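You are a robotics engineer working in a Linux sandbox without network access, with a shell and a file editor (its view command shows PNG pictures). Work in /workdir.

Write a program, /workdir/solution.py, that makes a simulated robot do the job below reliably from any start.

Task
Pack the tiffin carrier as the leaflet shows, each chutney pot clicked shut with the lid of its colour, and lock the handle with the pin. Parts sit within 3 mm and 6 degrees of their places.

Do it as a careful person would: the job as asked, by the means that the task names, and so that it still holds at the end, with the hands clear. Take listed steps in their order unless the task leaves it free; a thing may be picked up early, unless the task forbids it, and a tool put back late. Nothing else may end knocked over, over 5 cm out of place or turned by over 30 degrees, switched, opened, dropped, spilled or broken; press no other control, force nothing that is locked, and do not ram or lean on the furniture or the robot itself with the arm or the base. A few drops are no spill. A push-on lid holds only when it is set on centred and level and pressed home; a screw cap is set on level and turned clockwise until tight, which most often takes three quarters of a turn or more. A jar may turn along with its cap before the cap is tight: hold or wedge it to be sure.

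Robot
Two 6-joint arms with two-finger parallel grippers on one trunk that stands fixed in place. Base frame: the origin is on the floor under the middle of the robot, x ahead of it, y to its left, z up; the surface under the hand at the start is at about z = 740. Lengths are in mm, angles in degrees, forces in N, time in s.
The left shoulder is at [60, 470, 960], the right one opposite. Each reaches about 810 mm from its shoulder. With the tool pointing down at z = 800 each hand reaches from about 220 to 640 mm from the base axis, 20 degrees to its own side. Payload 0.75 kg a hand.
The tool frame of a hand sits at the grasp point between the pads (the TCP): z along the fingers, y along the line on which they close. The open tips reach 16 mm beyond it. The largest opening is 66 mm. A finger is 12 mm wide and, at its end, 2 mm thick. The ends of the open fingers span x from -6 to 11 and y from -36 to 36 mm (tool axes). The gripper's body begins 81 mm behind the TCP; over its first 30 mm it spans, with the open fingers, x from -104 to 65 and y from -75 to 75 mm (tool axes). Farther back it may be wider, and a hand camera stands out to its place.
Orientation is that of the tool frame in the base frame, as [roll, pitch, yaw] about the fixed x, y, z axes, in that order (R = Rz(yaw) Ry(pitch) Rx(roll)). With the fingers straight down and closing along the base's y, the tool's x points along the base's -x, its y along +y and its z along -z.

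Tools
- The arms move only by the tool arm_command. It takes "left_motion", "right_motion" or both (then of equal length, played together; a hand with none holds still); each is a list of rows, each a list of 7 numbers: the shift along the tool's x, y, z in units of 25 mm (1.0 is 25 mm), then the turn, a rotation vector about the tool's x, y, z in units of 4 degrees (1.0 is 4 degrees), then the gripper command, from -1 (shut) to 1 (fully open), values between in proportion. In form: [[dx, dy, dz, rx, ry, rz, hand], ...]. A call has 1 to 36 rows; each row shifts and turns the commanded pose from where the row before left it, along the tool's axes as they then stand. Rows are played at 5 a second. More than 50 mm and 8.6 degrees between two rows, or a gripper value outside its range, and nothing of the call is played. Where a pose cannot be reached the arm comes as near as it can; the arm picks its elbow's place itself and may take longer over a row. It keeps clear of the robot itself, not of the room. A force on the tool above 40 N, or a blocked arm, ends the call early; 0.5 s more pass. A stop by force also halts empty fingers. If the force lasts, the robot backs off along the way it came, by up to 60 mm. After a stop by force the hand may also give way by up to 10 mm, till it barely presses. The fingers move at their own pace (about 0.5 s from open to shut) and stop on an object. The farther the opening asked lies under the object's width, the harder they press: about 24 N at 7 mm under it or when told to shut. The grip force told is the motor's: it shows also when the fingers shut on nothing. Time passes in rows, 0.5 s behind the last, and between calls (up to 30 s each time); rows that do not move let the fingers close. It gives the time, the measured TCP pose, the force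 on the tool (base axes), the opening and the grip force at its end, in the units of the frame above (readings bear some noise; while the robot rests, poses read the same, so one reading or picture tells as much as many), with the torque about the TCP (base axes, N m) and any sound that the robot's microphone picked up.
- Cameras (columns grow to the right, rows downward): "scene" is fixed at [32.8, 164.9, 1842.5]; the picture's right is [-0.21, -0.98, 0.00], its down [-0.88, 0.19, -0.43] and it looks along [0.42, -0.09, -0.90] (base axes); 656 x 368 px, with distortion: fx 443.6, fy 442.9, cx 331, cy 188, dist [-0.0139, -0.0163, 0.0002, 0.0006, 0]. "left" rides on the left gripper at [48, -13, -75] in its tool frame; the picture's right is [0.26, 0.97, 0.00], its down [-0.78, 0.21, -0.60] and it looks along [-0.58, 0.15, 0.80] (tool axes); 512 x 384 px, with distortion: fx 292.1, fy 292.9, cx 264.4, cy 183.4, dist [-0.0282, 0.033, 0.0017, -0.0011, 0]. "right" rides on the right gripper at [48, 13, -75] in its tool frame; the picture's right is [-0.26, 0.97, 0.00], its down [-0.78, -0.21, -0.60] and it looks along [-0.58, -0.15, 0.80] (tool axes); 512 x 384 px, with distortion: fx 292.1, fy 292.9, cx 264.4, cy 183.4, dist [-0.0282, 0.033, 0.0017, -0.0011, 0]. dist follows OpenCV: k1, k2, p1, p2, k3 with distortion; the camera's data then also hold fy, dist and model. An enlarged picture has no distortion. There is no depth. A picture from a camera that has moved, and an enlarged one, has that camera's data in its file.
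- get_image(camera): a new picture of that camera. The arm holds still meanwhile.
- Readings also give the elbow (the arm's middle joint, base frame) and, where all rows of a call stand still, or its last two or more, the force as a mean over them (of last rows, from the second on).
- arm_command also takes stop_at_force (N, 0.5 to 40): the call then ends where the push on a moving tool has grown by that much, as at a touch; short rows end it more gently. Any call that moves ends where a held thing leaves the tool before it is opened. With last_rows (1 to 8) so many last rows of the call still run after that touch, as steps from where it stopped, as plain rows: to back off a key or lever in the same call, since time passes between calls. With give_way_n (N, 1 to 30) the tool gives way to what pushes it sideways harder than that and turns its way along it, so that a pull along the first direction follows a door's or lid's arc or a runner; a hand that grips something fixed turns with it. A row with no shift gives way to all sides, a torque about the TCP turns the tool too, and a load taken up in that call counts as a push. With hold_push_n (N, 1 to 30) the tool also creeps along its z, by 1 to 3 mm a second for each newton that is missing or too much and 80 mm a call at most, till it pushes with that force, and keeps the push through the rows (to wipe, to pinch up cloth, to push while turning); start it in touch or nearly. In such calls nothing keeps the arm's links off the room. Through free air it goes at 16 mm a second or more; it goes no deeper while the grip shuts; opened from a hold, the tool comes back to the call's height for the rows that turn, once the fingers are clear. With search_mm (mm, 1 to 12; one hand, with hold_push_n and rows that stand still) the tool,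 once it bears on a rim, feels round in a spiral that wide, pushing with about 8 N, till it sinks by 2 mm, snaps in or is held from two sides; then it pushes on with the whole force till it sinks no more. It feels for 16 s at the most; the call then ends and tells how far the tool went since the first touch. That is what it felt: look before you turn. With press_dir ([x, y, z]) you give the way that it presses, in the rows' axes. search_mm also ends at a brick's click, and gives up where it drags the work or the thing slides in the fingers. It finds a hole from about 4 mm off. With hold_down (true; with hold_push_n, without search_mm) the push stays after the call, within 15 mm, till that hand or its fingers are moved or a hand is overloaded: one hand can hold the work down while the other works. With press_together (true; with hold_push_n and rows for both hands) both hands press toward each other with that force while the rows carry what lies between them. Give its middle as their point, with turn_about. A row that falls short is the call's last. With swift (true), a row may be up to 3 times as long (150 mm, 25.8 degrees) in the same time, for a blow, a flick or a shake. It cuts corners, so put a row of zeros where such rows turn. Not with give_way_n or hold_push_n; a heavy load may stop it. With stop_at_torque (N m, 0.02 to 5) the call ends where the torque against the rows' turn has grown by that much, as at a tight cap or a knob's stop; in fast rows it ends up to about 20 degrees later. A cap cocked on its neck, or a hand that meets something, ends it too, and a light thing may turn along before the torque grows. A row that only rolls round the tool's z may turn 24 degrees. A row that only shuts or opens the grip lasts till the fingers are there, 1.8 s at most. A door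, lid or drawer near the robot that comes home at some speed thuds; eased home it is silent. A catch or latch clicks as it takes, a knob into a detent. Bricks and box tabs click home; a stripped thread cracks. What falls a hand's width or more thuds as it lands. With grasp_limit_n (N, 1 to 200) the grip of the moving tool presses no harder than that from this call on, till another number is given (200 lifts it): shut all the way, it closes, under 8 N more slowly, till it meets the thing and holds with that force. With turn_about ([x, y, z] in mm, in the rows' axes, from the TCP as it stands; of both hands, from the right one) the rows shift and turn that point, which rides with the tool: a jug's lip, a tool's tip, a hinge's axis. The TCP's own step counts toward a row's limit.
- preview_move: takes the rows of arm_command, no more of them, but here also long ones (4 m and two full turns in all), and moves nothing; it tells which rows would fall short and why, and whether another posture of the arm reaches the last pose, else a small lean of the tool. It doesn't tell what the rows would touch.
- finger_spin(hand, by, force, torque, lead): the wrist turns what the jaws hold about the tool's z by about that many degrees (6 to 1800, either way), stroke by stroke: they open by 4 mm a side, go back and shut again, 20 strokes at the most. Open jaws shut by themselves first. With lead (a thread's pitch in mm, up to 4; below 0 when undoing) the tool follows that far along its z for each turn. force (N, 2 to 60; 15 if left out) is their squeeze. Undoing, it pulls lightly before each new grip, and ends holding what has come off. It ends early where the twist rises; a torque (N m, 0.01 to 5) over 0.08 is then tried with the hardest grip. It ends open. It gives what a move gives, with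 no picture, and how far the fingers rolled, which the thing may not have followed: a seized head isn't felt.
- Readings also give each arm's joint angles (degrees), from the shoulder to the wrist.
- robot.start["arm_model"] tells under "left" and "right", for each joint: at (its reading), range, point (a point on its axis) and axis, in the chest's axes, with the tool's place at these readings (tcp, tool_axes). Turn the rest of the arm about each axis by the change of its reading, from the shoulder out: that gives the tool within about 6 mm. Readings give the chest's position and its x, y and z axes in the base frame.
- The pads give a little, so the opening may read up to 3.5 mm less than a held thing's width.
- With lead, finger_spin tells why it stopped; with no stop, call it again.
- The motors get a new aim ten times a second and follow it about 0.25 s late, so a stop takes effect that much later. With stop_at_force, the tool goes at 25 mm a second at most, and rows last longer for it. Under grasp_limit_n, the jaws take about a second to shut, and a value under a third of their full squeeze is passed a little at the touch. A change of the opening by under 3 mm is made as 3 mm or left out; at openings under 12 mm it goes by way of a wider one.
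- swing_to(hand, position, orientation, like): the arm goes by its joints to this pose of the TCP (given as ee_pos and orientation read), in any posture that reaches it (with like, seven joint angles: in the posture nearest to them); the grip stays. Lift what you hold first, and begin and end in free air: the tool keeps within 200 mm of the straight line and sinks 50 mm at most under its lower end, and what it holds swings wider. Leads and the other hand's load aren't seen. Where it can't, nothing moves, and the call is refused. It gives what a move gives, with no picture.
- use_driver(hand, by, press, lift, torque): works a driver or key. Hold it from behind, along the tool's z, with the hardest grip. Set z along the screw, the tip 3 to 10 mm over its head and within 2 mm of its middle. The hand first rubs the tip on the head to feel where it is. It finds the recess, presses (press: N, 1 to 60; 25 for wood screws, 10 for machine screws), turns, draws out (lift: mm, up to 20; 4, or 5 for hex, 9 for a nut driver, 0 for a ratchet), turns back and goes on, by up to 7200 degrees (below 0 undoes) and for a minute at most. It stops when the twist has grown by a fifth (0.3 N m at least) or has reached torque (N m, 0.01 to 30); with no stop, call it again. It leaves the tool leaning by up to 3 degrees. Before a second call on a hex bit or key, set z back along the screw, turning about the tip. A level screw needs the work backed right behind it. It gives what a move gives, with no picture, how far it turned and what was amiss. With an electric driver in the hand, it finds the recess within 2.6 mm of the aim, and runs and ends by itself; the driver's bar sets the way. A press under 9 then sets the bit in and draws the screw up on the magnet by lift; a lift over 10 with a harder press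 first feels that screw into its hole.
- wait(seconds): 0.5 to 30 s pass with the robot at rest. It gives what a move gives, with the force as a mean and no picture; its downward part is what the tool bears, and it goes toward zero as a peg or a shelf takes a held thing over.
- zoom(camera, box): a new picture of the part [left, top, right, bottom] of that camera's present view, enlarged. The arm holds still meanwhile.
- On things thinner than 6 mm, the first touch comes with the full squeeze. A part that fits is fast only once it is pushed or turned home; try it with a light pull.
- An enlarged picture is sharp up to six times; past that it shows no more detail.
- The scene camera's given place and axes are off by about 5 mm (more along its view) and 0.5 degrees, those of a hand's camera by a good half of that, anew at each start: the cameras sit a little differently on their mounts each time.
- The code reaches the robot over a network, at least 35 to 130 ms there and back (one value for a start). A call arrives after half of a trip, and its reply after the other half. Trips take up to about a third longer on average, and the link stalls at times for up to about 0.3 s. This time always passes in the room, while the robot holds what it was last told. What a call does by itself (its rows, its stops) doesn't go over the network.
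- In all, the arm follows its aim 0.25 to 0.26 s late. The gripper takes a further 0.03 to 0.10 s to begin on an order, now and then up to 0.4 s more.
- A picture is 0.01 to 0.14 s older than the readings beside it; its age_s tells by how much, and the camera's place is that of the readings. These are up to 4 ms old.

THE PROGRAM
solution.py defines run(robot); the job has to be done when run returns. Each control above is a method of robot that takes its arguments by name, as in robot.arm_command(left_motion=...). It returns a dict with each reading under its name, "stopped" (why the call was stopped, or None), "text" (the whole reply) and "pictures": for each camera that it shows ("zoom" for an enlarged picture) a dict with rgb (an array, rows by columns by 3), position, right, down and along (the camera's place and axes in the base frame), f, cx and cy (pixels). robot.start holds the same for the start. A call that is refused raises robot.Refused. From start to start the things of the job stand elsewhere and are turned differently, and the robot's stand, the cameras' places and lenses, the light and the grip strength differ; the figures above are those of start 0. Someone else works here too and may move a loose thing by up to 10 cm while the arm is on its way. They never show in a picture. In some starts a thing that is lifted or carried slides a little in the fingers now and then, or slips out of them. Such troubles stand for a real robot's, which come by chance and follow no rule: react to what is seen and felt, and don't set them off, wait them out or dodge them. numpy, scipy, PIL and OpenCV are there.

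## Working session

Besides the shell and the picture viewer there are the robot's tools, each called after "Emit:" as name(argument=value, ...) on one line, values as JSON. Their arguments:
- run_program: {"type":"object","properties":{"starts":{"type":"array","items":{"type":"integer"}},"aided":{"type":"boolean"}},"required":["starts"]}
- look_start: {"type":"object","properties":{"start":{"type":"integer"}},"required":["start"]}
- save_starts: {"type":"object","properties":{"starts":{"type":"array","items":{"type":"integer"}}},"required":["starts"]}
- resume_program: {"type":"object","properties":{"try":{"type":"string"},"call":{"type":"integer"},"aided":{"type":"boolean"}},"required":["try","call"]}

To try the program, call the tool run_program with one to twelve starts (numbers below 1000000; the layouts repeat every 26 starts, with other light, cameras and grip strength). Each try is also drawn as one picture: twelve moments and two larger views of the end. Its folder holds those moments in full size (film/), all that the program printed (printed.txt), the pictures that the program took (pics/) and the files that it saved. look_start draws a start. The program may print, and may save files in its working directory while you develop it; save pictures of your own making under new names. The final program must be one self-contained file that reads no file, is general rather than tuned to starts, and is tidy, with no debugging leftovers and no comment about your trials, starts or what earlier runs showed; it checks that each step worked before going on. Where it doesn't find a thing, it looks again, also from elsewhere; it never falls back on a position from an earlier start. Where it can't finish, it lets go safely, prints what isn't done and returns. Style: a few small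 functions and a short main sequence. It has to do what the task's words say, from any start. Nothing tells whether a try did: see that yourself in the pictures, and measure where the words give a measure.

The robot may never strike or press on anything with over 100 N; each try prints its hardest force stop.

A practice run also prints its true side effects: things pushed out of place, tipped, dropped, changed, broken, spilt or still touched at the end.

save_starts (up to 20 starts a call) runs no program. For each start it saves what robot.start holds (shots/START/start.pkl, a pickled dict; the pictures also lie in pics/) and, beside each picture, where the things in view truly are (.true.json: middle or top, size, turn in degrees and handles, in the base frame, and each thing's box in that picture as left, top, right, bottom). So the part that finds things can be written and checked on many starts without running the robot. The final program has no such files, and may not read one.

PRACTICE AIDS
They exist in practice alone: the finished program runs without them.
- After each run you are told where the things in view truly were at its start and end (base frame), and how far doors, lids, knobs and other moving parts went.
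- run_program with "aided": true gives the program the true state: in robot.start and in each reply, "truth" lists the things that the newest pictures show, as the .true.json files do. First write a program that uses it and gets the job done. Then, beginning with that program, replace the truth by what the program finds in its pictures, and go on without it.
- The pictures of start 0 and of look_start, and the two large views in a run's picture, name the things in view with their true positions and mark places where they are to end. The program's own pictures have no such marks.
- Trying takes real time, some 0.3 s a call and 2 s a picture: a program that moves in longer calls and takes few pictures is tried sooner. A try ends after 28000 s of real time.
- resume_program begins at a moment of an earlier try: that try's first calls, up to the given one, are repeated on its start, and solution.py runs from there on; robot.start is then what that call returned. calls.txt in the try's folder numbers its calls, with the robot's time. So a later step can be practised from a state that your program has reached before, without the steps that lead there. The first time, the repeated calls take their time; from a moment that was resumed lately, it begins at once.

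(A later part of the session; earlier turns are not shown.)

View /workdir/tmp/a.png

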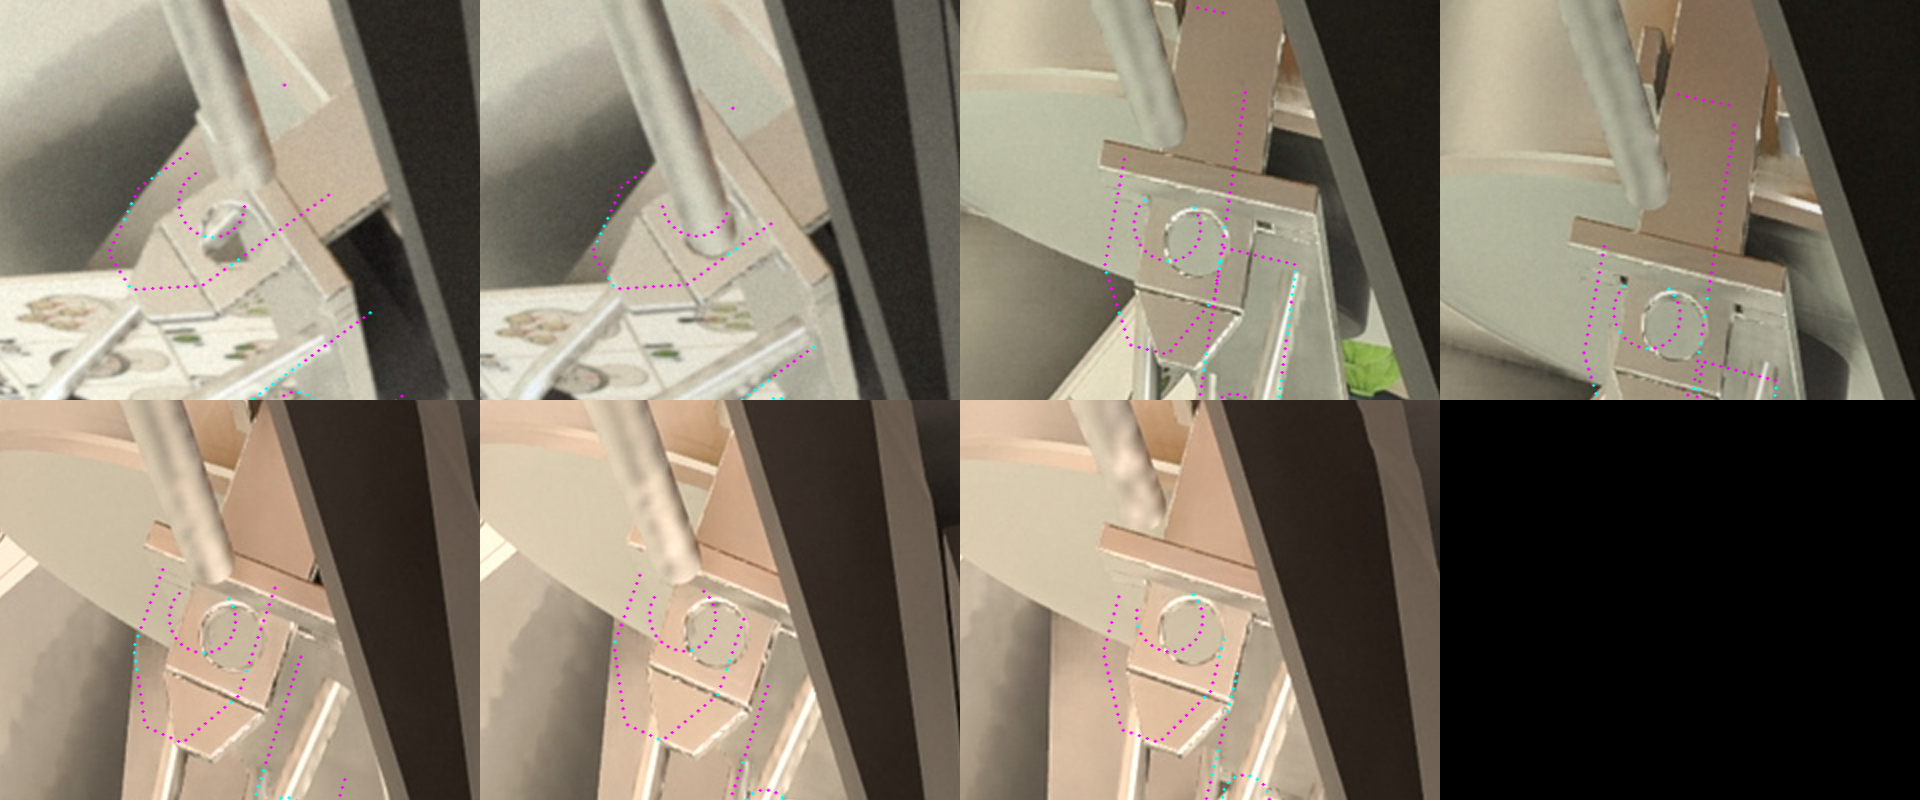

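```bash
cd /workdir; ls; wc -l src/*.py; ls runs | tail -30; cat dev/mk.sh; cat dev/e1.py
```

```text
__pycache__
bak
dev
pics
runs
shots
solution.py
src
start0
tmp
  105 src/a_geo.py
  190 src/b_arm.py
  107 src/c_view.py
  140 src/d_shapes.py
  156 src/e_fit.py
  151 src/f_world.py
  295 src/g_plan.py
  232 src/h_look.py
  248 src/i_hand.py
  178 src/j_job.py
 1802 total
025_start1
025_start10
025_start11
025_start12
025_start3
025_start4
025_start5
025_start6
026_start11
026_start5
027_start31
027_start37
028_start26
028_start28
028_start30
028_start33
028_start35
028_start38
028_start57
028_start63
029_start78
029_start79
029_start80
029_start81
029_start82
029_start84
029_start86
029_start87
029_start88
029_start90
#!/bin/bash
cd /workdir; cat src/[a-y]_*.py dev/harness.py "$@" > solution.py; python3 -m py_compile solution.py
_plan_for=plan_for
def plan_for(w,th,target):
    p=_plan_for(w,th,target)
    if p.grip is None: note('PLAN none',th.name); return p
    G=p.grip.pose
    note('PLAN',th.name,p.arm.name,p.risk,f'l{np.degrees(np.arcsin(-G[2,0])):.0f} t{np.degrees(np.arcsin(G[2,1])):.0f} d{p.grip.drop:.0f}',th.pose[:3,3],'->',p.target[:3,3]); return p
_press=Arm.press
def press(self,n):
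    T=self.tool(); _press(self,n); note('  press',n,self.snapped,(self.tool()-T)[:3,3])
Arm.press=press
_lower=lower
def lower(arm,T,brink,play,along):
    n=ROBOT.n
    try: _lower(arm,T,brink,play,along)
    finally: note('  lower calls',ROBOT.n-n,(arm.tool()-T)[:3,3])
_thread_pin=thread_pin
def thread_pin(w,arm,tg):
    n=len(LOG['moves']); k=_thread_pin(w,arm,tg); F=inv(upright(0*Z,yaw_of(w.carrier.pose)))
    note('  thread_pin',k,'yaw',yaw_of(w.carrier.pose),[carry(F,m['miss']).round(1).tolist() for m in LOG['moves'][n:][-9:]]); return k
_sight_seat=sight_seat
def sight_seat(w,arm,th): o=_sight_seat(w,arm,th); note('  seat',*o); return o
_coax=coax
def coax(w,a,th,tg): note('COAX',th.name,(inv(tg.pose())@th.pose)[:3,3]); _coax(w,a,th,tg)
_slide=slide
def slide(w,p,th,tg): note('SLIDE',th.name,(inv(tg.pose())@th.pose)[:3,3]); _slide(w,p,th,tg)
_nearer=nearer
def nearer(w,a): d=_nearer(w,a); note('  nearer',d); return d
_take=take
def take(w,plan,th): _take(w,plan,th); plan.arm.resync(); checkpoint(w,'holding '+th.name)
_find_again=find_again
def find_again(w,th):
    _find_again(w,th); note('FOUND',th.name,None if th.pose is None else th.pose[:3,3],[(t['centre'],t['tilt']) for t in ROBOT.last.get('truth') or [] if tname(th) in t['name']])
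def tname(th): return {'green pot':'green chutney pot','red pot':'red chutney pot','green lid':'green','red lid':'red','three-well tin':'three well'}.get(th.name,th.name)
_inspect=inspect
def inspect(w,arm,th,tg):
    n=len(LOG['fits'])
    try: _inspect(w,arm,th,tg)
    finally:
        T=ROBOT.last.get('truth') or []; C=[t for t in T if t['name']=='tiffin carrier']; tr=[]
        for t in T if C else []:
            d=carry(inv(upright([*C[0]['centre'][:2],740],C[0]['yaw']%180)),t['centre'])
            if np.linalg.norm(d-carry(inv(w.carrier.pose)@tg.pose(),th.shape.middle))<(90 if th.shape is PIN else 15) and tname(th) in t['name']: tr.append((d.round().tolist(),(t['yaw']-C[0]['yaw']+90)%180-90 if th.shape.period else '',t['tilt']))
        for f in [f for f in LOG['fits'][n:] if f['name']==th.name and th.pose is not None][:1]:
            off=inv(tg.pose())@th.pose; note('SEEN',th.name,off[:3,3],twist(off),f['share'],'misfit',misfit(th,tg),'in carrier',(inv(w.carrier.pose)@th.pose)[:2,3],tr)
def experiment(w,tag):
    if not tag: survey(w); checkpoint(w,'survey'); note('MISSING',[t.name for t in w.things if t.pose is None])
    WATCH[0]=True; done=sum(t.packed for t in w.things)-1
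    for k,(shape,tg) in enumerate(leaflet(w)):
        if k<done: continue
        for a in w.arms:
            if a.load:
                th=a.load; (insert_pin if shape is PIN else put)(w,a,tg); th.pose=tg.pose(); finish(w,a,th,tg); break
        if sum(t.packed for t in w.things)-1<=k: pack(w,shape,tg)
        w.packer.resync(); checkpoint(w,shape.name); dump()
    for a in w.arms: park(w,a)
    note('DONE',ROBOT.last.get('time_s'))
```

```bash
cd /workdir; cat src/a_geo.py src/b_arm.py src/c_view.py
```

```text
"""Packs the tiffin carrier as its leaflet shows and locks the handle with the pin.

Both arms first calibrate themselves on their own pictures. Every part is then found by fitting
its outline, taken with a grip planned for clearance, measured in the hand, set down and checked.
Lengths are in mm; a pose is a 4 x 4 matrix in the base frame.
"""
import copy
import functools
import itertools
import re

import cv2
import numpy as np
from scipy import ndimage
from scipy.optimize import linear_sum_assignment
from scipy.spatial import ConvexHull, cKDTree
from scipy.spatial.transform import Rotation

X, Y, Z = np.eye(3)
TABLE = 740.0


class Trouble(Exception):
    """A step went wrong in a way that another attempt may mend."""


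# ---------------------------------------------------------------- geometry

def unit(v):
    v = np.asarray(v, float)
    return v / (np.linalg.norm(v, axis=-1, keepdims=True) + 1e-12)


def shift(p):
    T = np.eye(4)
    T[:3, 3] = p
    return T


def turn(degrees):
    """The pose that turns by a rotation vector."""
    T = np.eye(4)
    T[:3, :3] = cv2.Rodrigues(np.radians(np.asarray(degrees, float)))[0]
    return T


def frame(p, z, x):
    """The pose at p with this z axis and its x axis as near to x as can be."""
    z = unit(z)
    y = unit(np.cross(z, x))
    T = shift(p)
    T[:3, :3] = np.column_stack([np.cross(y, z), y, z])
    return T


def inv(T):
    return np.linalg.inv(T)


def carry(T, points):
    return np.asarray(points, float) @ T[:3, :3].T + T[:3, 3]


def twist(T):
    """The rotation vector of a pose, in degrees."""
    return np.degrees(cv2.Rodrigues(np.ascontiguousarray(T[:3, :3]))[0].ravel())


def yaw_of(T):
    return np.degrees(np.arctan2(T[1, 0], T[0, 0]))


def upright(p, yaw=0.0):
    return shift(p) @ turn(Z * yaw)


def spun(T, degrees):
    """The pose turned about its own origin, by a rotation vector in the base's axes."""
    return shift(T[:3, 3]) @ turn(degrees) @ shift(-T[:3, 3]) @ T


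def blend(A, B, k):
    T = A @ turn(k * twist(inv(A) @ B))
    T[:3, 3] = A[:3, 3] + k * (B[:3, 3] - A[:3, 3])
    return T


def between(A, B, mm, degrees):
    """Poses on the straight way from A to B, B included, in steps no longer than given."""
    n = int(max(np.linalg.norm(B[:3, 3] - A[:3, 3]) / mm, np.linalg.norm(twist(inv(A) @ B)) / degrees)) + 1
    return [blend(A, B, k / n) for k in range(1, n + 1)]


def solve(residuals, x, sigma, scales, trust=0.25):
    """Robust Gauss-Newton steps from x, one for each scale, with a prior of this sigma about zero."""
    free = np.flatnonzero(sigma)
    x = np.array(x, float)
    for scale in scales:
        r = residuals(x)
        J = np.array([residuals(x + 1e-3 * step) - r for step in np.diag(sigma)[free]]).T * 1e3
        w = trust / (scale * (1 + (r / scale) ** 2)) ** 2
        H = J.T @ (J * w[:, None]) + np.eye(len(free))
        x[free] -= sigma[free] * np.linalg.solve(H, J.T @ (w * r) + x[free] / sigma[free])
    return x


# ---------------------------------------------------------------- arms

UPPER_ARM, FOREARM, HAND = np.array([59.55, 0.0, 300.0]), 300.0, 199.7
JOINT_LOW = np.array([-120.0, -80.0, 24.0, -125.0, 11.0, -168.0])
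JOINT_HIGH = np.array([120.0, 68.5, 168.0, 125.0, 121.0, 168.0])
SPARE = np.array([1, 0.2, 1, 1, 1, 1])
DITHER = np.array([0.5, 1.2, -0.7, 0.7, 0.7, 0.7])
FADING = np.vstack([np.linspace([1.4] * 6, [0.4, 0.4, 0.1, 0.4, 0.4, 1], 14), np.linspace(1.0, 0.5, 5)[:, None] * np.eye(6)[5]])
FRICTION = np.array([0.1, 0.85, 0.35, 0.2, 0.3, 0.2])
STIFFNESS = np.array([1.2, 4.3, 3.5, 0.45, 1.0, 0.1])
FLEX = 0.2
WIDEST = 66.0
PICTURE, FOCAL = np.array([512, 384]), 292.0


def forward(q):
    """The tool's pose relative to the shoulder at these joint angles."""
    return (turn(Z * q[0]) @ turn(Y * q[1]) @ shift(UPPER_ARM) @ turn(Y * q[2]) @ shift(Z * FOREARM)
            @ turn(Z * q[3]) @ turn(Y * q[4]) @ turn(Z * q[5]) @ shift(Z * HAND))


def inverse(T):
    """The elbow-up joint angles for a tool pose relative to the shoulder; NaN where out of reach."""
    w = T[:3, 3] - HAND * T[:3, 2]
    upper, crank = np.linalg.norm(UPPER_ARM), np.arctan2(UPPER_ARM[0], UPPER_ARM[2])
    cos = (w @ w - upper ** 2 - FOREARM ** 2) / (2 * upper * FOREARM)
    if abs(cos) > 1:
        return np.full(6, np.nan)
    bend = np.arccos(cos)
    lift = np.arctan2(np.hypot(w[0], w[1]), w[2]) - np.arctan2(FOREARM * np.sin(bend), upper + FOREARM * cos)
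    q = np.degrees([np.arctan2(w[1], w[0]), lift - crank, bend + crank])
    M = (turn(Z * q[0]) @ turn(Y * (q[1] + q[2]))).T @ T
    wrist = [np.arctan2(M[1, 2], M[0, 2]), np.arccos(np.clip(M[2, 2], -1, 1)), np.arctan2(M[2, 1], -M[2, 0])]
    return np.r_[q, np.degrees(wrist)]


def sag(q):
    """By how much gravity bends each soft joint beyond its command; FLEX times that more goes unread."""
    upper, fore = np.sin(np.radians([q[1] + 11, q[1] + q[2]]))
    return np.array([0.0, 0.7 * upper + 0.7 * fore, 0.45 * fore, 0.0, 0.0, 0.0])


class Arm:
    """One arm with its calibration: joint offsets, camera mount, shoulder pose and focal length."""

    SIGMA = np.array([1, .7, .7, 2.5, 2.5, 2.5, .4, .4, .4, 3, 3, 4, .5, .5, 4, 4, 3, .003])

    def __init__(self, robot, name):
        self.robot, self.name = robot, name
        self.side = 1.0 if name == "left" else -1.0
        self.shoulder = np.array([60.0, 470.0 * self.side, 960.0])
        self.mount = frame([48, -13 * self.side, -75], [-0.58, 0.155 * self.side, 0.80], [0.259 * self.side, 0.966, 0])
        self.calibration, self.snapped = np.zeros(len(self.SIGMA)), False
        self.read(robot.start)
        self.wish, self.command, self.bias = self.q.copy(), self.q - sag(self.q), np.zeros(6)
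        self.jaws, self.way, self.load, self.plan, self.hold = WIDEST, [], None, None, None

    def read(self, reply):
        T = shift(reply[self.name + "_ee_pos"] - self.shoulder)
        T[:3, :3] = Rotation.from_euler("xyz", reply[self.name + "_orientation"], degrees=True).as_matrix()
        self.q, self.opening, self.reply = inverse(T), reply[self.name + "_opening"], reply
        self.snapped |= bool(re.search("heard.*(snap|click)", reply["text"]))

    def base(self):
        return shift(self.shoulder + self.calibration[14:17]) @ turn([*self.calibration[12:14], 0])

    def tool(self, q=None):
        """Where the tool truly is at these joint readings, by default the present ones."""
        q = self.q if q is None else q
        return self.base() @ forward(q + self.calibration[:6] + FLEX * sag(q))

    def lens(self):
        """The camera's pose in the tool's frame."""
        return shift(self.calibration[9:12]) @ self.mount @ turn(self.calibration[6:9])

    def joints(self, T, spare=0.0):
        """The joint readings at which the tool is truly at T, or None if it cannot get there."""
        q = inverse(inv(self.base()) @ T) - self.calibration[:6]
        q -= FLEX * sag(q)
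        return q if np.all((q > JOINT_LOW + spare * SPARE) & (q < JOINT_HIGH - spare * SPARE)) else None

    def toward(self, T):
        """The joint readings for T, or, where that is just out of reach, for T leaning a little outward."""
        axis = unit(np.cross(T[:3, 2], T[:3, 3] - self.shoulder))
        for degrees in np.arange(0, 5, 0.25):
            if (q := self.joints(spun(T, degrees * axis), -1.0)) is not None:
                return q
        raise Trouble(f"the {self.name} arm cannot reach")

    def pressing(self, q, newtons):
        """The joint readings to aim at, so that a tool that is held up at q presses straight down."""
        levers = np.array([(forward(q + step) - forward(q))[2, 3] for step in np.eye(6)]) / np.radians(1000)
        return q - newtons * levers / STIFFNESS

    def mirrored(self, q):
        return np.array(q, float) * [self.side, 1, 1, self.side, 1, self.side]

    def send(self, commands, **options):
        """Plays these joint commands as rows; a call that ends early raises Trouble."""
        for start in range(0, len(commands), 36):
            part = list(np.minimum(commands[start:start + 36], JOINT_HIGH + 6 * SPARE))
            poses = [forward(q) for q in [self.command] + part]
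            steps = [inv(A) @ B for A, B in zip(poses, poses[1:])]
            rows = [[*map(float, S[:3, 3] / 25), *map(float, twist(S) / 4), 2 * self.jaws / WIDEST - 1] for S in steps]
            try:
                self.read(self.robot.arm_command(**{self.name + "_motion": rows}, **options))
                self.command, why = part[-1], self.reply["stopped"]
            except self.robot.Refused as refusal:
                why = refusal
            if why is not None:
                self.command, self.wish = self.q - sag(self.q), self.q.copy()
                self.resync()
                raise Trouble(f"the {self.name} arm stopped: {why}")

    def resync(self):
        """Sets the robot's commanded pose anew, so that it and the one kept here agree."""
        T = forward(self.command)
        like = np.insert(self.mirrored(self.command) * [-1, 1, 1, -1, 1, -1], 2, 0.0)
        try:
            self.read(self.robot.swing_to(
                hand=self.name, position=(T[:3, 3] + self.shoulder).tolist(), like=like.tolist(),
                orientation=Rotation.from_matrix(T[:3, :3]).as_euler("xyz", degrees=True).tolist()))
        except self.robot.Refused:
            pass

    def follow(self, path, dither=0.0):
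        """Passes through these joint readings, a row each. Dither frees the joints from their friction."""
        shakes = DITHER * dither * (-1.0) ** np.arange(len(path))[:, None]
        pushes = FRICTION * np.clip(np.diff([self.wish, *path], axis=0) / 0.1, -1, 1) * (0.4 if np.any(dither) else 1.0)
        extras = [*(pushes + shakes), 0 if np.any(dither) else pushes[-1], 0]
        self.wish = path[-1]
        self.send([q - sag(q) + self.bias + extra for q, extra in zip([*path, path[-1], path[-1]], extras)])

    def travel(self, *stops, mm=32.0):
        """Moves by the joints through these readings, gently at both ends."""
        fine = np.vstack([np.linspace(a, b, int(abs(a - b).max() / 3) + 2) for a, b in zip([self.wish, *stops], stops)])
        steps = [inv(forward(a)) @ forward(b) for a, b in zip(fine, fine[1:])]
        run = np.r_[0, np.cumsum([max(np.linalg.norm(S[:3, 3]) / mm, np.linalg.norm(twist(S)) / 6.5) for S in steps])]
        n = int(run[-1]) + 3
        at = np.cumsum(np.minimum(np.minimum(np.arange(1, n + 1), np.arange(n, 0, -1)), 2.5))
        self.follow(list(np.column_stack([np.interp(at / at[-1] * run[-1], run, angles) for angles in fine.T])))

    def line(self, *stops, mm=10.0, dither=1.0):
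        """Moves the tool straight through these poses; with dither it ends by letting that die away."""
        path = [self.toward(P) for A, B in zip([self.tool(self.wish), *stops], stops) for P in between(A, B, mm, 3.0)]
        if abs(np.diff([self.wish] + path, axis=0)).max() > 30:
            raise Trouble(f"the {self.name} arm cannot go straight there")
        fading = FADING if dither else FADING[:0]
        self.follow(path + [path[-1]] * len(fading), dither * np.vstack([np.ones((len(path), 6)), fading]))

    def miss(self, point=0 * Z):
        """From where this point of the tool is to where it should be."""
        return carry(self.tool(self.wish), point) - carry(self.tool(), point)

    def settle(self, T, within=0.7, height=2.5, point=0 * Z):
        """Brings the tool to T in free air, its point this near across and in height, and learns the joints' bias."""
        least = np.inf
        for attempt in range(8):
            self.line(T)
            least = min(least, np.linalg.norm(self.miss()))
            if np.linalg.norm(self.miss(point) / [within, within, height]) < 1 + 0.1 * attempt:
                return
            if least > 7 and attempt >= 2:
                self.bias = np.zeros(6)
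                raise Trouble(f"something is in the {self.name} hand's way")
            self.bias = np.clip(self.bias + np.clip(self.wish - self.q, -0.6, 0.6) / (2 + attempt / 2), -1, 1)

    def press(self, newtons):
        """Pushes straight down on what the tool touches, and eases off again."""
        shares = (0.1, 0.2, 0.4, 0.6, 0.8, 0.9, 1, 1, 1, 0.6, 0.3, 0)
        self.send([self.pressing(self.q, k * newtons) - sag(self.q) + self.bias for k in shares])
        self.wish = self.q.copy()

    def holding(self):
        return self.load is not None and self.opening > 0.5 * self.plan.grip.width

    def set_jaws(self, opening, force=200.0):
        self.jaws = float(np.clip(opening, 0, WIDEST))
        self.send([self.command] * 2, grasp_limit_n=force)

    def look(self, point=None, radius=0.0):
        """The camera's view; given a point, an enlarged view of what lies within this radius of it."""
        centre = half = PICTURE / 2
        if point is not None:
            *across, depth = carry(inv(self.tool() @ self.lens()), point)
            half = half * np.clip(FOCAL * radius / depth / half[1], 0.25, 1)
            centre = np.clip(centre + FOCAL * np.array(across) / depth, half, PICTURE - half)
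        reply = self.robot.zoom(camera=self.name, box=[int(round(edge)) for edge in (*(centre - half), *(centre + half))])
        return View(self, reply["pictures"]["zoom"])

# ---------------------------------------------------------------- pictures

def finger_corners(opening):
    """The corners of each finger's hull, in the tool's frame."""
    rings = [(16.5, -4.5, 8.5, 0, 2), (-29, -22, 23, 4, 22), (-47, -28, 28, 7, 27), (-57, -22, 22, 8, 27)]
    return [np.array([[x, side * (opening / 2 + y), z] for z, x0, x1, y0, y1 in rings for x in (x0, x1) for y in (y0, y1)])
            for side in (1, -1)]


class View:
    """A picture of a hand camera, with the arm's readings at that moment."""

    def __init__(self, arm, picture):
        self.arm, self.q, self.rgb = arm, arm.q.copy(), picture["rgb"]
        self.f, self.centre = picture["f"], np.array([picture["cx"], picture["cy"]])
        self.smooth = cv2.GaussianBlur(self.rgb.astype(np.float32), (0, 0), 0.7)
        self.clear = np.ones(self.rgb.shape[:2], np.float32)
        self.place()
        for corners in finger_corners(arm.opening):
            self.cover(carry(arm.tool(), corners), 1.5)

    def place(self):
        """Works out where the camera was, by the arm's present calibration."""
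        self.pose = self.arm.tool(self.q) @ self.arm.lens()
        self.eye, self.focal = self.pose[:3, 3], self.f * (1 + self.arm.calibration[17])

    def project(self, points):
        P = (points - self.eye) @ self.pose[:3, :3]
        return self.centre + self.focal * P[..., :2] / np.maximum(P[..., 2:], 3.0)

    def pixel(self, point):
        """The size of a pixel at this point."""
        return max((point - self.eye) @ self.pose[:3, 2], 3.0) / self.focal

    def shadow(self, points, margin):
        """1 in the part of the picture that a convex body takes up, 0 elsewhere."""
        pad = margin * np.vstack([np.eye(3), -np.eye(3)])
        hull = cv2.convexHull(self.project((points[:, None] + pad).reshape(-1, 3)).astype(np.int32))
        return cv2.fillConvexPoly(np.zeros_like(self.clear), hull, 1.0)

    def cover(self, points, margin):
        self.clear = self.clear * (1 - self.shadow(points, margin))

    def through(self, points):
        """The view through an opening with these corners."""
        view = copy.copy(self)
        view.clear = self.clear * self.shadow(points, 0.0)
        return view

    def sample(self, uv):
        """Colours at these pixels, and whether each is in the picture and not hidden."""
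        flat = uv.reshape(-1, uv.shape[-2], 2).astype(np.float32)
        colours, clear = (cv2.remap(image, flat, None, cv2.INTER_LINEAR) for image in (self.smooth, self.clear))
        return colours.reshape(uv.shape[:-1] + (3,)), clear.reshape(uv.shape[:-1]) > 0.99


def match_features(views):
    """Pairs of like features in two views: both views' numbers and both normalised image points."""
    sift = cv2.SIFT_create(900, contrastThreshold=0.015, enable_precise_upscale=True)
    found, pairs = [], []
    for view in views:
        mask = cv2.erode(view.clear, np.ones((15, 15))).astype(np.uint8)
        keys, marks = sift.detectAndCompute(cv2.cvtColor(view.rgb, cv2.COLOR_RGB2GRAY), mask)
        if len(keys) > 5:
            rays = (np.array([key.pt for key in keys]) - view.centre) / view.f
            found.append((views.index(view), rays, np.sqrt(marks / marks.sum(1, keepdims=True))))
    for (i, rays_i, marks_i), (j, rays_j, marks_j) in itertools.combinations(found, 2):
        cost = 1 - marks_i @ marks_j.T
        best, two = cost.argmin(1), np.partition(cost, 1, axis=1)
        good = (two[:, 0] < 0.55 * two[:, 1]) & (cost.argmin(0)[best] == np.arange(len(best)))
        if good.sum() >= 5:
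            pairs.append(np.column_stack([np.tile([i, j], (good.sum(), 1)), rays_i[good], rays_j[best[good]]]))
    return np.vstack(pairs)


def feature_rays(views, pairs):
    """For both ends of each pair: the camera's rotation, its place and the ray to the feature."""
    poses, zooms = np.array([view.pose for view in views]), np.array([view.focal / view.f for view in views])
    for end in (0, 1):
        k = pairs[:, end].astype(int)
        rays = np.column_stack([pairs[:, 2 + 2 * end:4 + 2 * end] / zooms[k, None], np.ones(len(k))])
        yield poses[k, :3, :3], poses[k, :3, 3], np.einsum("nij,nj->ni", poses[k, :3, :3], rays)


def epipolar_misses(views, pairs):
    """By how many pixels the two rays of each pair miss each other."""
    (Ra, pa, a), (Rb, pb, b) = feature_rays(views, pairs)
    na, nb = np.cross(pb - pa, a), np.cross(pb - pa, b)
    slopes = np.hstack([np.einsum("nji,nj->ni", Rb, na)[:, :2], np.einsum("nji,nj->ni", Ra, nb)[:, :2]])
    return views[0].f * np.sum(na * b, 1) / np.linalg.norm(slopes, axis=1)


def calibrate(arms, views, misses, scales, more=()):
    """Fits both arms' calibrations, and more unknowns of these sigmas, so that misses(unknowns) vanish."""
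    def residuals(x):
        for arm, c in zip(arms, x[:36].reshape(2, 18)):
            arm.calibration = c.copy()
        for view in views:
            view.place()
        return misses(x[36:])

    start = np.concatenate([arm.calibration for arm in arms] + [np.zeros(len(more))])
    x = solve(residuals, start, np.r_[Arm.SIGMA, Arm.SIGMA, more], scales)
    residuals(x)
    return x[36:]
```

```bash
cd /workdir; cat src/d_shapes.py src/e_fit.py
```

```text
# ---------------------------------------------------------------- the parts' shapes

def disc(radius, z, n=72, x=0.0):
    a = np.arange(n) * 2 * np.pi / n
    return np.column_stack([x + radius * np.cos(a), radius * np.sin(a), np.full(n, float(z))])


def can(radius, z0, z1, n=48):
    return np.vstack([disc(radius, z0, n), disc(radius, z1, n)])


def rod(radius, x0, x1, z=0.0, n=32):
    return can(radius, x0, x1, n)[:, [2, 0, 1]] + Z * z


def box(xs, ys, zs):
    return np.array(list(itertools.product(xs, ys, zs)), float)


def ball(radius, n=400):
    z, a = np.linspace(-1, 1, n), np.arange(n) * np.pi * (3 - 5 ** 0.5)
    return radius * np.column_stack([np.sqrt(1 - z * z) * np.cos(a), np.sqrt(1 - z * z) * np.sin(a), z])


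def span(low, high, step=4.0):
    return np.linspace(low, high, int((high - low) / step) + 2)


def beads(radius, *points):
    """Spheres as rows of x, y, z and radius; bodies to keep clear of are made of them."""
    points = np.vstack(points)
    return np.column_stack([points, np.full(len(points), float(radius))])


def carry_beads(T, body):
    return np.column_stack([carry(T, body[:, :3]), body[:, 3]])


def likeness(colours, cue):
    """From 0 to 1: how much these colours look like a part with this cue, and not like the table."""
    logs = np.log(colours + 4)
    a, b = logs[..., 0] - logs[..., 1], logs[..., 1] - logs[..., 2]
    ramp = lambda v, low, high: np.clip((v - low) / (high - low), 0, 1)
    if cue == "green":
        return ramp(-a, 0.05, 0.3) * ramp(b, -0.02, 0.1)
    if cue == "red":
        return ramp(1.3 * a - b, 0.15, 0.55)
    if cue == "food":
        return ramp(b - 1.3 * a, 0.08, 0.3) * ramp(a, -0.15, -0.05)
    if cue == "warm":
        return ramp(a + b, 0.35, 0.85)
    if cue == "black":
        return ramp(-logs[..., 0], -5.0, -4.3) * ramp(-a - b, -0.6, -0.3)
    if cue == "vivid":
        return ramp(abs(1.3 * a - b), 0.18, 0.32)
    if cue == "paper":
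        return ramp(logs[..., 1], 4.6, 4.9) * ramp(-a - b, -0.6, -0.3)
    return ramp(-a - b, -0.6, -0.15)


PLAIN = {"steel": "any", "food": "warm"}


class Shape:
    """A rigid part as convex pieces, each with the colour cue of its outline ("any": just an edge).

    The first piece's cue and its middle height serve to find the part. body is what a hand must keep clear
    of, rest the height of its origin above the table, period the turn after which it looks the same (0: it
    is round), freedom the sigma of its pose as it lies about, and slack how far its outline may stray.
    """

    def __init__(self, name, pieces, body=(), rest=0.0, period=0, freedom=(8, 8, 5, 0, 0, 0), slack=0.15, rough=None):
        self.name, self.pieces, self.rest, self.period, self.rough = name, pieces, rest, period, rough or self
        self.body, self.freedom, self.slack = np.vstack([np.zeros((0, 4)), *body]), np.array(freedom, float), slack
        self.corners = np.vstack([points for points, _ in pieces])
        self.middle = (self.corners.min(0) + self.corners.max(0)) / 2
        self.hull = np.vstack([self.corners, self.corners[self.corners[:, 2] < 100] * [1, 1, 0]])
        self.size = float(np.linalg.norm(self.corners - self.middle, axis=1).max())
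        self.small = self.size < 45

    def squashed(self, M):
        return Shape(self.name, [(carry(M, points), cue) for points, cue in self.pieces], slack=self.slack)

    def plain(self):
        """The shape as it is seen against steel: food shows by any warm hue, and steel by its edges alone."""
        pieces = [(points, PLAIN.get(cue, cue)) for points, cue in self.pieces]
        plain = Shape(self.name, pieces, (), self.rest, self.period, self.freedom, self.slack)
        return plain if self.pieces[0][1] in PLAIN else self


RIM, RIM_HEIGHT, TIN_FLOOR, SEAT, PITCH = 61.5, 48.4, 4.0, 6.0, 42.0
LANE, WELL, QUARTER, CAP_HEIGHT, HANDLE_HEIGHT = 31.5, 38.1, 25.0, 20.0, 151.4
POST, POST_TOP, HOLE_HEIGHT = 67.5, 174.3, 159.5
TURNING = (8, 8, 3, 0, 0, 6)

TIN = Shape("tin", [(disc(RIM, RIM_HEIGHT, 96), "steel")]
            + [(box([62 * sx, 75 * sx], [8.5 * sy, 11 * sy], [44]), "steel") for sx in (1, -1) for sy in (1, -1)],
            [beads(1, *(disc(RIM - 1, z, 96) for z in span(12, 47, 8))), beads(3, box([-72, -66, 66, 72], [-9, 9], [37]))],
            period=180, freedom=TURNING)
RIM_TOP = [(disc(60.85, RIM_HEIGHT, 128), 1.7)] + [
    (box(span(64 * sx, 73 * sx, 2 * sx), [9.75 * sy], [41.1]), 2.4) for sx in (1, -1) for sy in (1, -1)]
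INSIDES = [
    Shape("ribbed tin", [(box(span(-46, 46, 3), [y], [17.3]), 2.4) for y in (-15.5, 15.5)],
          [beads(1, box(span(-48, 48), [-15.5, 15.5], [16.3]))]),
    Shape("three-well tin", [(disc(18.1, 12.6, 36, x), 1.8) for x in (-WELL, 0, WELL)],
          [beads(1, *(disc(18, 11.6, 24, x) for x in (-WELL, 0, WELL)))]),
    Shape("quartered tin", [(box(span(-55, 55, 3), [0], [26.5]), 2.4), (box([0], span(-55, 55, 3), [26.5]), 2.4)],
          [beads(1, box(span(-58, 58), [0], [18, 25.5]), box([0], span(-58, 58), [18, 25.5]))])]
TINS = [Shape(inside.name, RIM_TOP + inside.pieces, [TIN.body, inside.body], period=180, freedom=TURNING, rough=TIN)
        for inside in INSIDES]

BASE = Shape("base", [(disc(72, 6, 96), "steel")])
BASE_ASLANT = Shape("base", [(disc(72, 7.4, 96), "steel")])
POSTS = Shape("uprights", [(np.vstack([box([s * (POST - 1.25), s * (POST + 1.25)], [-7, 7], [130, 166.3]),
                                       box([s * (POST - 1), s * (POST + 1)], [-2.4, 2.4], [POST_TOP])]), "any") for s in (1, -1)])
HOLES = Shape("holes", POSTS.pieces + [(rod(4.3, s * POST - 1.25, s * POST - 1.2, HOLE_HEIGHT), "any") for s in (1, -1)])
CARRIER = Shape("carrier", BASE.pieces + POSTS.pieces,
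                [beads(5, disc(67, 6, 64)), beads(1.3, box([-POST, POST], [-5.7, 0, 5.7], span(10, POST_TOP - 1)))],
                period=180, freedom=TURNING)
LID = Shape("tiffin lid", [(disc(62, 9, 96), "steel"), (can(17.6, 9.8, 19), "black")],
            [beads(3, *(disc(r, 6, 64) for r in (25, 42, 59)), disc(14.5, 16, 16))], freedom=(8, 8, 3, 0, 0, 0))
HANDLE = Shape("handle", [(box([-78, 78], [-14, 14], [2.5]), "steel"),
                          (np.vstack([rod(9, -33.5, 33.5, 44), rod(7.5, -35, 35, 44)]), "black")],
               [beads(2, box(span(-76, 76), [-12, 0, 12], [1])), beads(3, box([-46, 46], [-8, 8], span(4, 44))),
                beads(9, box(span(-36, 36), [0], [44]))], rest=20.6, period=180, freedom=TURNING)
PIN = Shape("pin", [(rod(3, -78, 77), "steel"), (np.vstack([rod(9, -100.5, -81.5), rod(7.5, -102, -80)]), "black")],
            [beads(3, box(span(-78, 77), [0], [0])), beads(9, box(span(-95, -87), [0], [0]))],
            rest=24.2, period=360, freedom=TURNING)
TIP = Shape("tip", [(np.vstack([rod(3, 62, 77), rod(1.6, 79, 80)]), "steel")], slack=0.05)
STAND = beads(2, box(span(-90, 90, 6), span(-22, 22, 6), [6]), box([-66, -60, -54, 54, 60, 66], span(-22, 22), [20]))

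ROLL = Shape("cheela roll", [(rod(12.8, -34.5, 34.5), "food")],
             [beads(13, box(span(-22, 22), [0], [0])), beads(4, rod(9, -31, 31, n=10))],
             rest=12.6, period=180, freedom=(8, 8, 5, 0, 6, 8), slack=0.4)
LADDOO = Shape("laddoo", [(ball(17.0), "food")], [beads(17, np.zeros(3))], rest=16.3, slack=0.4)
POTS = {colour: Shape(colour + " pot", [(can(radius, 0.5, 26.7), colour)], [beads(3, can(13, 3, 24, 20), can(13, 10, 17, 20))])
        for colour, radius in (("green", 15.6), ("red", 16.0))}
CAPS = {colour: Shape(colour + " lid", [(can(18.4, 0, 9.5), colour)], [beads(5, disc(13.4, 5, 16), disc(4, 5, 4))])
        for colour in ("green", "red")}

# ---------------------------------------------------------------- finding and fitting

def outline(view, points, T):
    """Points along a convex piece's outline in a view, with their pixels and outward normals."""
    uv = view.project(carry(T, points))
    k = cv2.convexHull(uv.astype(np.float32), returnPoints=False)[:, 0]
    k = np.r_[k, k[0]]
    sides = np.diff(uv[k], axis=0)
    run = np.r_[0, np.cumsum(np.linalg.norm(sides, axis=1))]
    n = int(np.clip(run[-1] / 4, 12, 100))
    at = (np.arange(n) + 0.5) * run[-1] / n
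    P = np.column_stack([np.interp(at, run, points[k, axis]) for axis in range(3)])
    along = unit(sides[np.minimum(np.searchsorted(run, at, "right"), len(sides)) - 1])
    return P, view.project(carry(T, P)), np.column_stack([along[:, 1], -along[:, 0]])


def edge_profiles(view, points, cue, T, s, wide):
    """Across a convex piece's outline, at these offsets: how strong an edge is, and how like the piece's own."""
    P, uv, normal = outline(view, points, T)
    at = lambda d: view.sample(uv[:, None] + normal[:, None] * (s + d)[:, None])
    (within, clear_within), (beyond, clear_beyond) = at(-wide), at(wide)
    if cue == "any":
        likely = np.linalg.norm(np.log(within + 20) - np.log(beyond + 20), axis=2) / 0.3
    else:
        likely = (likeness(within, cue) - likeness(beyond, cue)) / 0.7
    return P, uv, normal, np.linalg.norm(at(0.5)[0] - at(-0.5)[0], axis=2), likely * clear_within * clear_beyond


def ridge_profiles(view, points, width, T, s):
    """The same across a bright level strip of this width, such as the top of a steel rim."""
    ahead = unit(np.gradient(points, axis=0))
    uv, on, beside = (view.project(carry(T, points + d)) for d in (0, ahead, np.cross(Z, ahead) * width / 2))
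    normal = unit(on - uv)[:, ::-1] * [1, -1]
    half = np.maximum(abs(np.sum((beside - uv) * normal, 1, keepdims=True)), 1.0)
    samples = [view.sample(uv[:, None] + normal[:, None] * (s + side * (half + d))[..., None]) for d in (-0.8, 0.8) for side in (1, -1)]
    white = np.log([np.minimum(colours[..., 1], colours[..., 2]) + 20 for colours, _ in samples])
    strength = np.sqrt(np.maximum(white[:2] - white[2:], 0).prod(0))
    return points, uv, normal, strength, strength / 0.1 * samples[2][1] * samples[3][1]


def edge_marks(view, shape, T, reach, plain=True):
    """For each outline point in sight: the point, the edge's pixel, the normal, the edge's offset in mm
    and whether there is a likely edge within reach at all. Pieces without a colour cue count if plain."""
    mm = view.pixel(carry(T, shape.middle))
    far = max(reach / mm, 1.5)
    step = max(0.5, far / 24)
    s = np.arange(-round(far / step), round(far / step) + 1) * step
    marks = [np.zeros((0, 9))]
    for points, cue in [piece for piece in shape.pieces if plain or piece[1] != "any"]:
        if isinstance(cue, str):
            P, uv, normal, strength, likely = edge_profiles(view, points, cue, T, s, 1.5 if cue == "any" else max(2, 0.5 / mm))
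        else:
            P, uv, normal, strength, likely = ridge_profiles(view, points, cue, T, s)
        likely = np.clip(likely, 0, 1)
        k = np.argmax((np.sqrt(strength) * likely * np.exp(-(s / far) ** 2))[:, 1:-1], 1) + 1
        rows = np.arange(len(k))
        low, peak, high = (strength[rows, k + d] for d in (-1, 0, 1))
        offset = s[k] + step * np.clip((low - high) / np.minimum(2 * (low - 2 * peak + high), -1e-3), -1, 1)
        found = likely[rows, k] > 0.3
        marks.append(np.column_stack([P, uv + normal * offset[:, None], normal, offset * mm, found])[view.sample(uv)[1]])
    return np.vstack(marks)


def mark_misses(view, T, marks):
    """By how many pixels the outline at pose T misses these edge marks."""
    return np.sum((view.project(carry(T, marks[:, :3])) - marks[:, 3:5]) * marks[:, 5:7], axis=1)


def nudge(T, x, about):
    return about @ shift(x[:3]) @ turn(x[3:]) @ inv(about) @ T


def views_of(views, shape, T, most=8):
    """Those views that show this place best."""
    point = carry(T, shape.middle)
    seen = [view for view in views if view.sample(view.project(point[None]))[1][0]]
    return sorted(seen, key=lambda view: view.pixel(point) / unit(view.eye - point)[2] ** 2)[:most]


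def support(views, shape, T):
    """The share of the outline in sight that has an edge right on it; 0 if too little is in sight."""
    hits = []
    for view in views:
        near = 2 * shape.slack + max(0.25, 0.7 * view.pixel(carry(T, shape.middle)))
        marks = edge_marks(view, shape, T, min(2.0, 2 * near), shape.pieces[0][1] == "any")
        hits += list(marks[:, 8] * (abs(marks[:, 7]) < near))
    return np.mean(hits) if len(hits) >= 15 else 0.0


def fit(views, shape, T, sigma=None, about=None, reach=8.0):
    """The pose near T at which the shape's outline lies on the pictures' edges, and its support.

    sigma tells how free the pose is along and about the axes of the frame about (by default the part's own).
    """
    sigma = shape.freedom if sigma is None else np.array(sigma, float)
    about = T if about is None else about
    x = np.zeros(6)
    for reach in np.geomspace(reach, 1.0, 6) if views else ():
        now = nudge(T, x, about)
        seen = [(view, view.pixel(carry(now, shape.middle)), edge_marks(view, shape, now, reach, reach <= 2.2)) for view in views]
        seen = [(view, mm, marks[marks[:, 8] > 0]) for view, mm, marks in seen]

        def misses(x):
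            moved = nudge(T, x, about)
            return np.concatenate([mark_misses(view, moved, marks) * mm / np.hypot(shape.slack, 0.4 * mm)
                                   for view, mm, marks in seen])

        x = solve(misses, x, sigma, [1.5 * reach] * 2, trust=0.3 * reach)
    return nudge(T, x, about), support(views, shape, nudge(T, x, about))


def plan_view(views, cue, xs, ys, z, steep=8, doubt=1e-3):
    """The mean likeness of each point of a level grid over the views, the steep ones counting most."""
    grid = np.dstack([*np.meshgrid(xs, ys, indexing="ij"), np.full((len(xs), len(ys)), z)]).astype(np.float32)
    total, weight = np.zeros((2,) + grid.shape[:2], np.float32)
    for view in views:
        colours, clear = view.sample(view.project(grid))
        w = clear * unit(view.eye - grid)[..., 2] ** steep
        total += w * likeness(colours, cue)
        weight += w
    return total / np.maximum(weight, doubt)


def stencil(shape, yaw, step):
    """A filter that answers to the shape's outline from above: plus just inside it, minus just outside."""
    cue, half = shape.pieces[0][1], int((np.linalg.norm(shape.corners[:, :2], axis=1).max() + 8) / step)
    cover = np.zeros((16 * half + 8,) * 2, np.uint8)
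    for points, _ in shape.pieces:
        if abs(points[:, 2].mean() - shape.pieces[0][0][:, 2].mean()) < 5:
            flat = carry(turn(Z * yaw), points)[:, 1::-1] * 8 / step + 8 * half + 4
            cv2.fillConvexPoly(cover, cv2.convexHull(flat.astype(np.int32)), 255)
    cover = cv2.resize(cover.astype(np.float32), (2 * half + 1,) * 2, interpolation=cv2.INTER_AREA)
    kernel = cv2.GaussianBlur(cover, (0, 0), 1.0 / step) - cv2.GaussianBlur(cover, (0, 0), 4.0 / step)
    return 2 * kernel / abs(kernel).sum()


def find(views, shape, low, high, count, z=None):
    """Up to count fitted poses of the shape between these corners of the table, each with its support."""
    step, z, fine, shape = 2.0, TABLE + shape.rest if z is None else z, shape, shape.rough
    xs, ys = (np.arange(a - shape.size, b + shape.size, step) for a, b in zip(low, high))
    image = plan_view(views, shape.pieces[0][1], xs, ys, z + shape.pieces[0][0][:, 2].mean())
    best, yaws = np.zeros((2,) + image.shape, np.float32)
    for yaw in np.arange(0, max(shape.period, 1), 150 / shape.size):
        answer = cv2.filter2D(image, -1, stencil(shape, yaw, step), borderType=cv2.BORDER_REPLICATE)
        yaws[answer > best], best = yaw, np.maximum(best, answer)
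    found = []
    for _ in range(count):
        i, j = np.unravel_index(best.argmax(), best.shape)
        T = upright([xs[i], ys[j], z], yaws[i, j])
        for model in dict.fromkeys([shape, fine]):
            T, share = fit(views_of(views, shape, T), model, T, reach=6.0)
        found.append((T, share))
        cv2.circle(best, (int(j), int(i)), int(0.8 * shape.size / step), 0.0, -1)
    return sorted(found, key=lambda pair: -pair[1])
```

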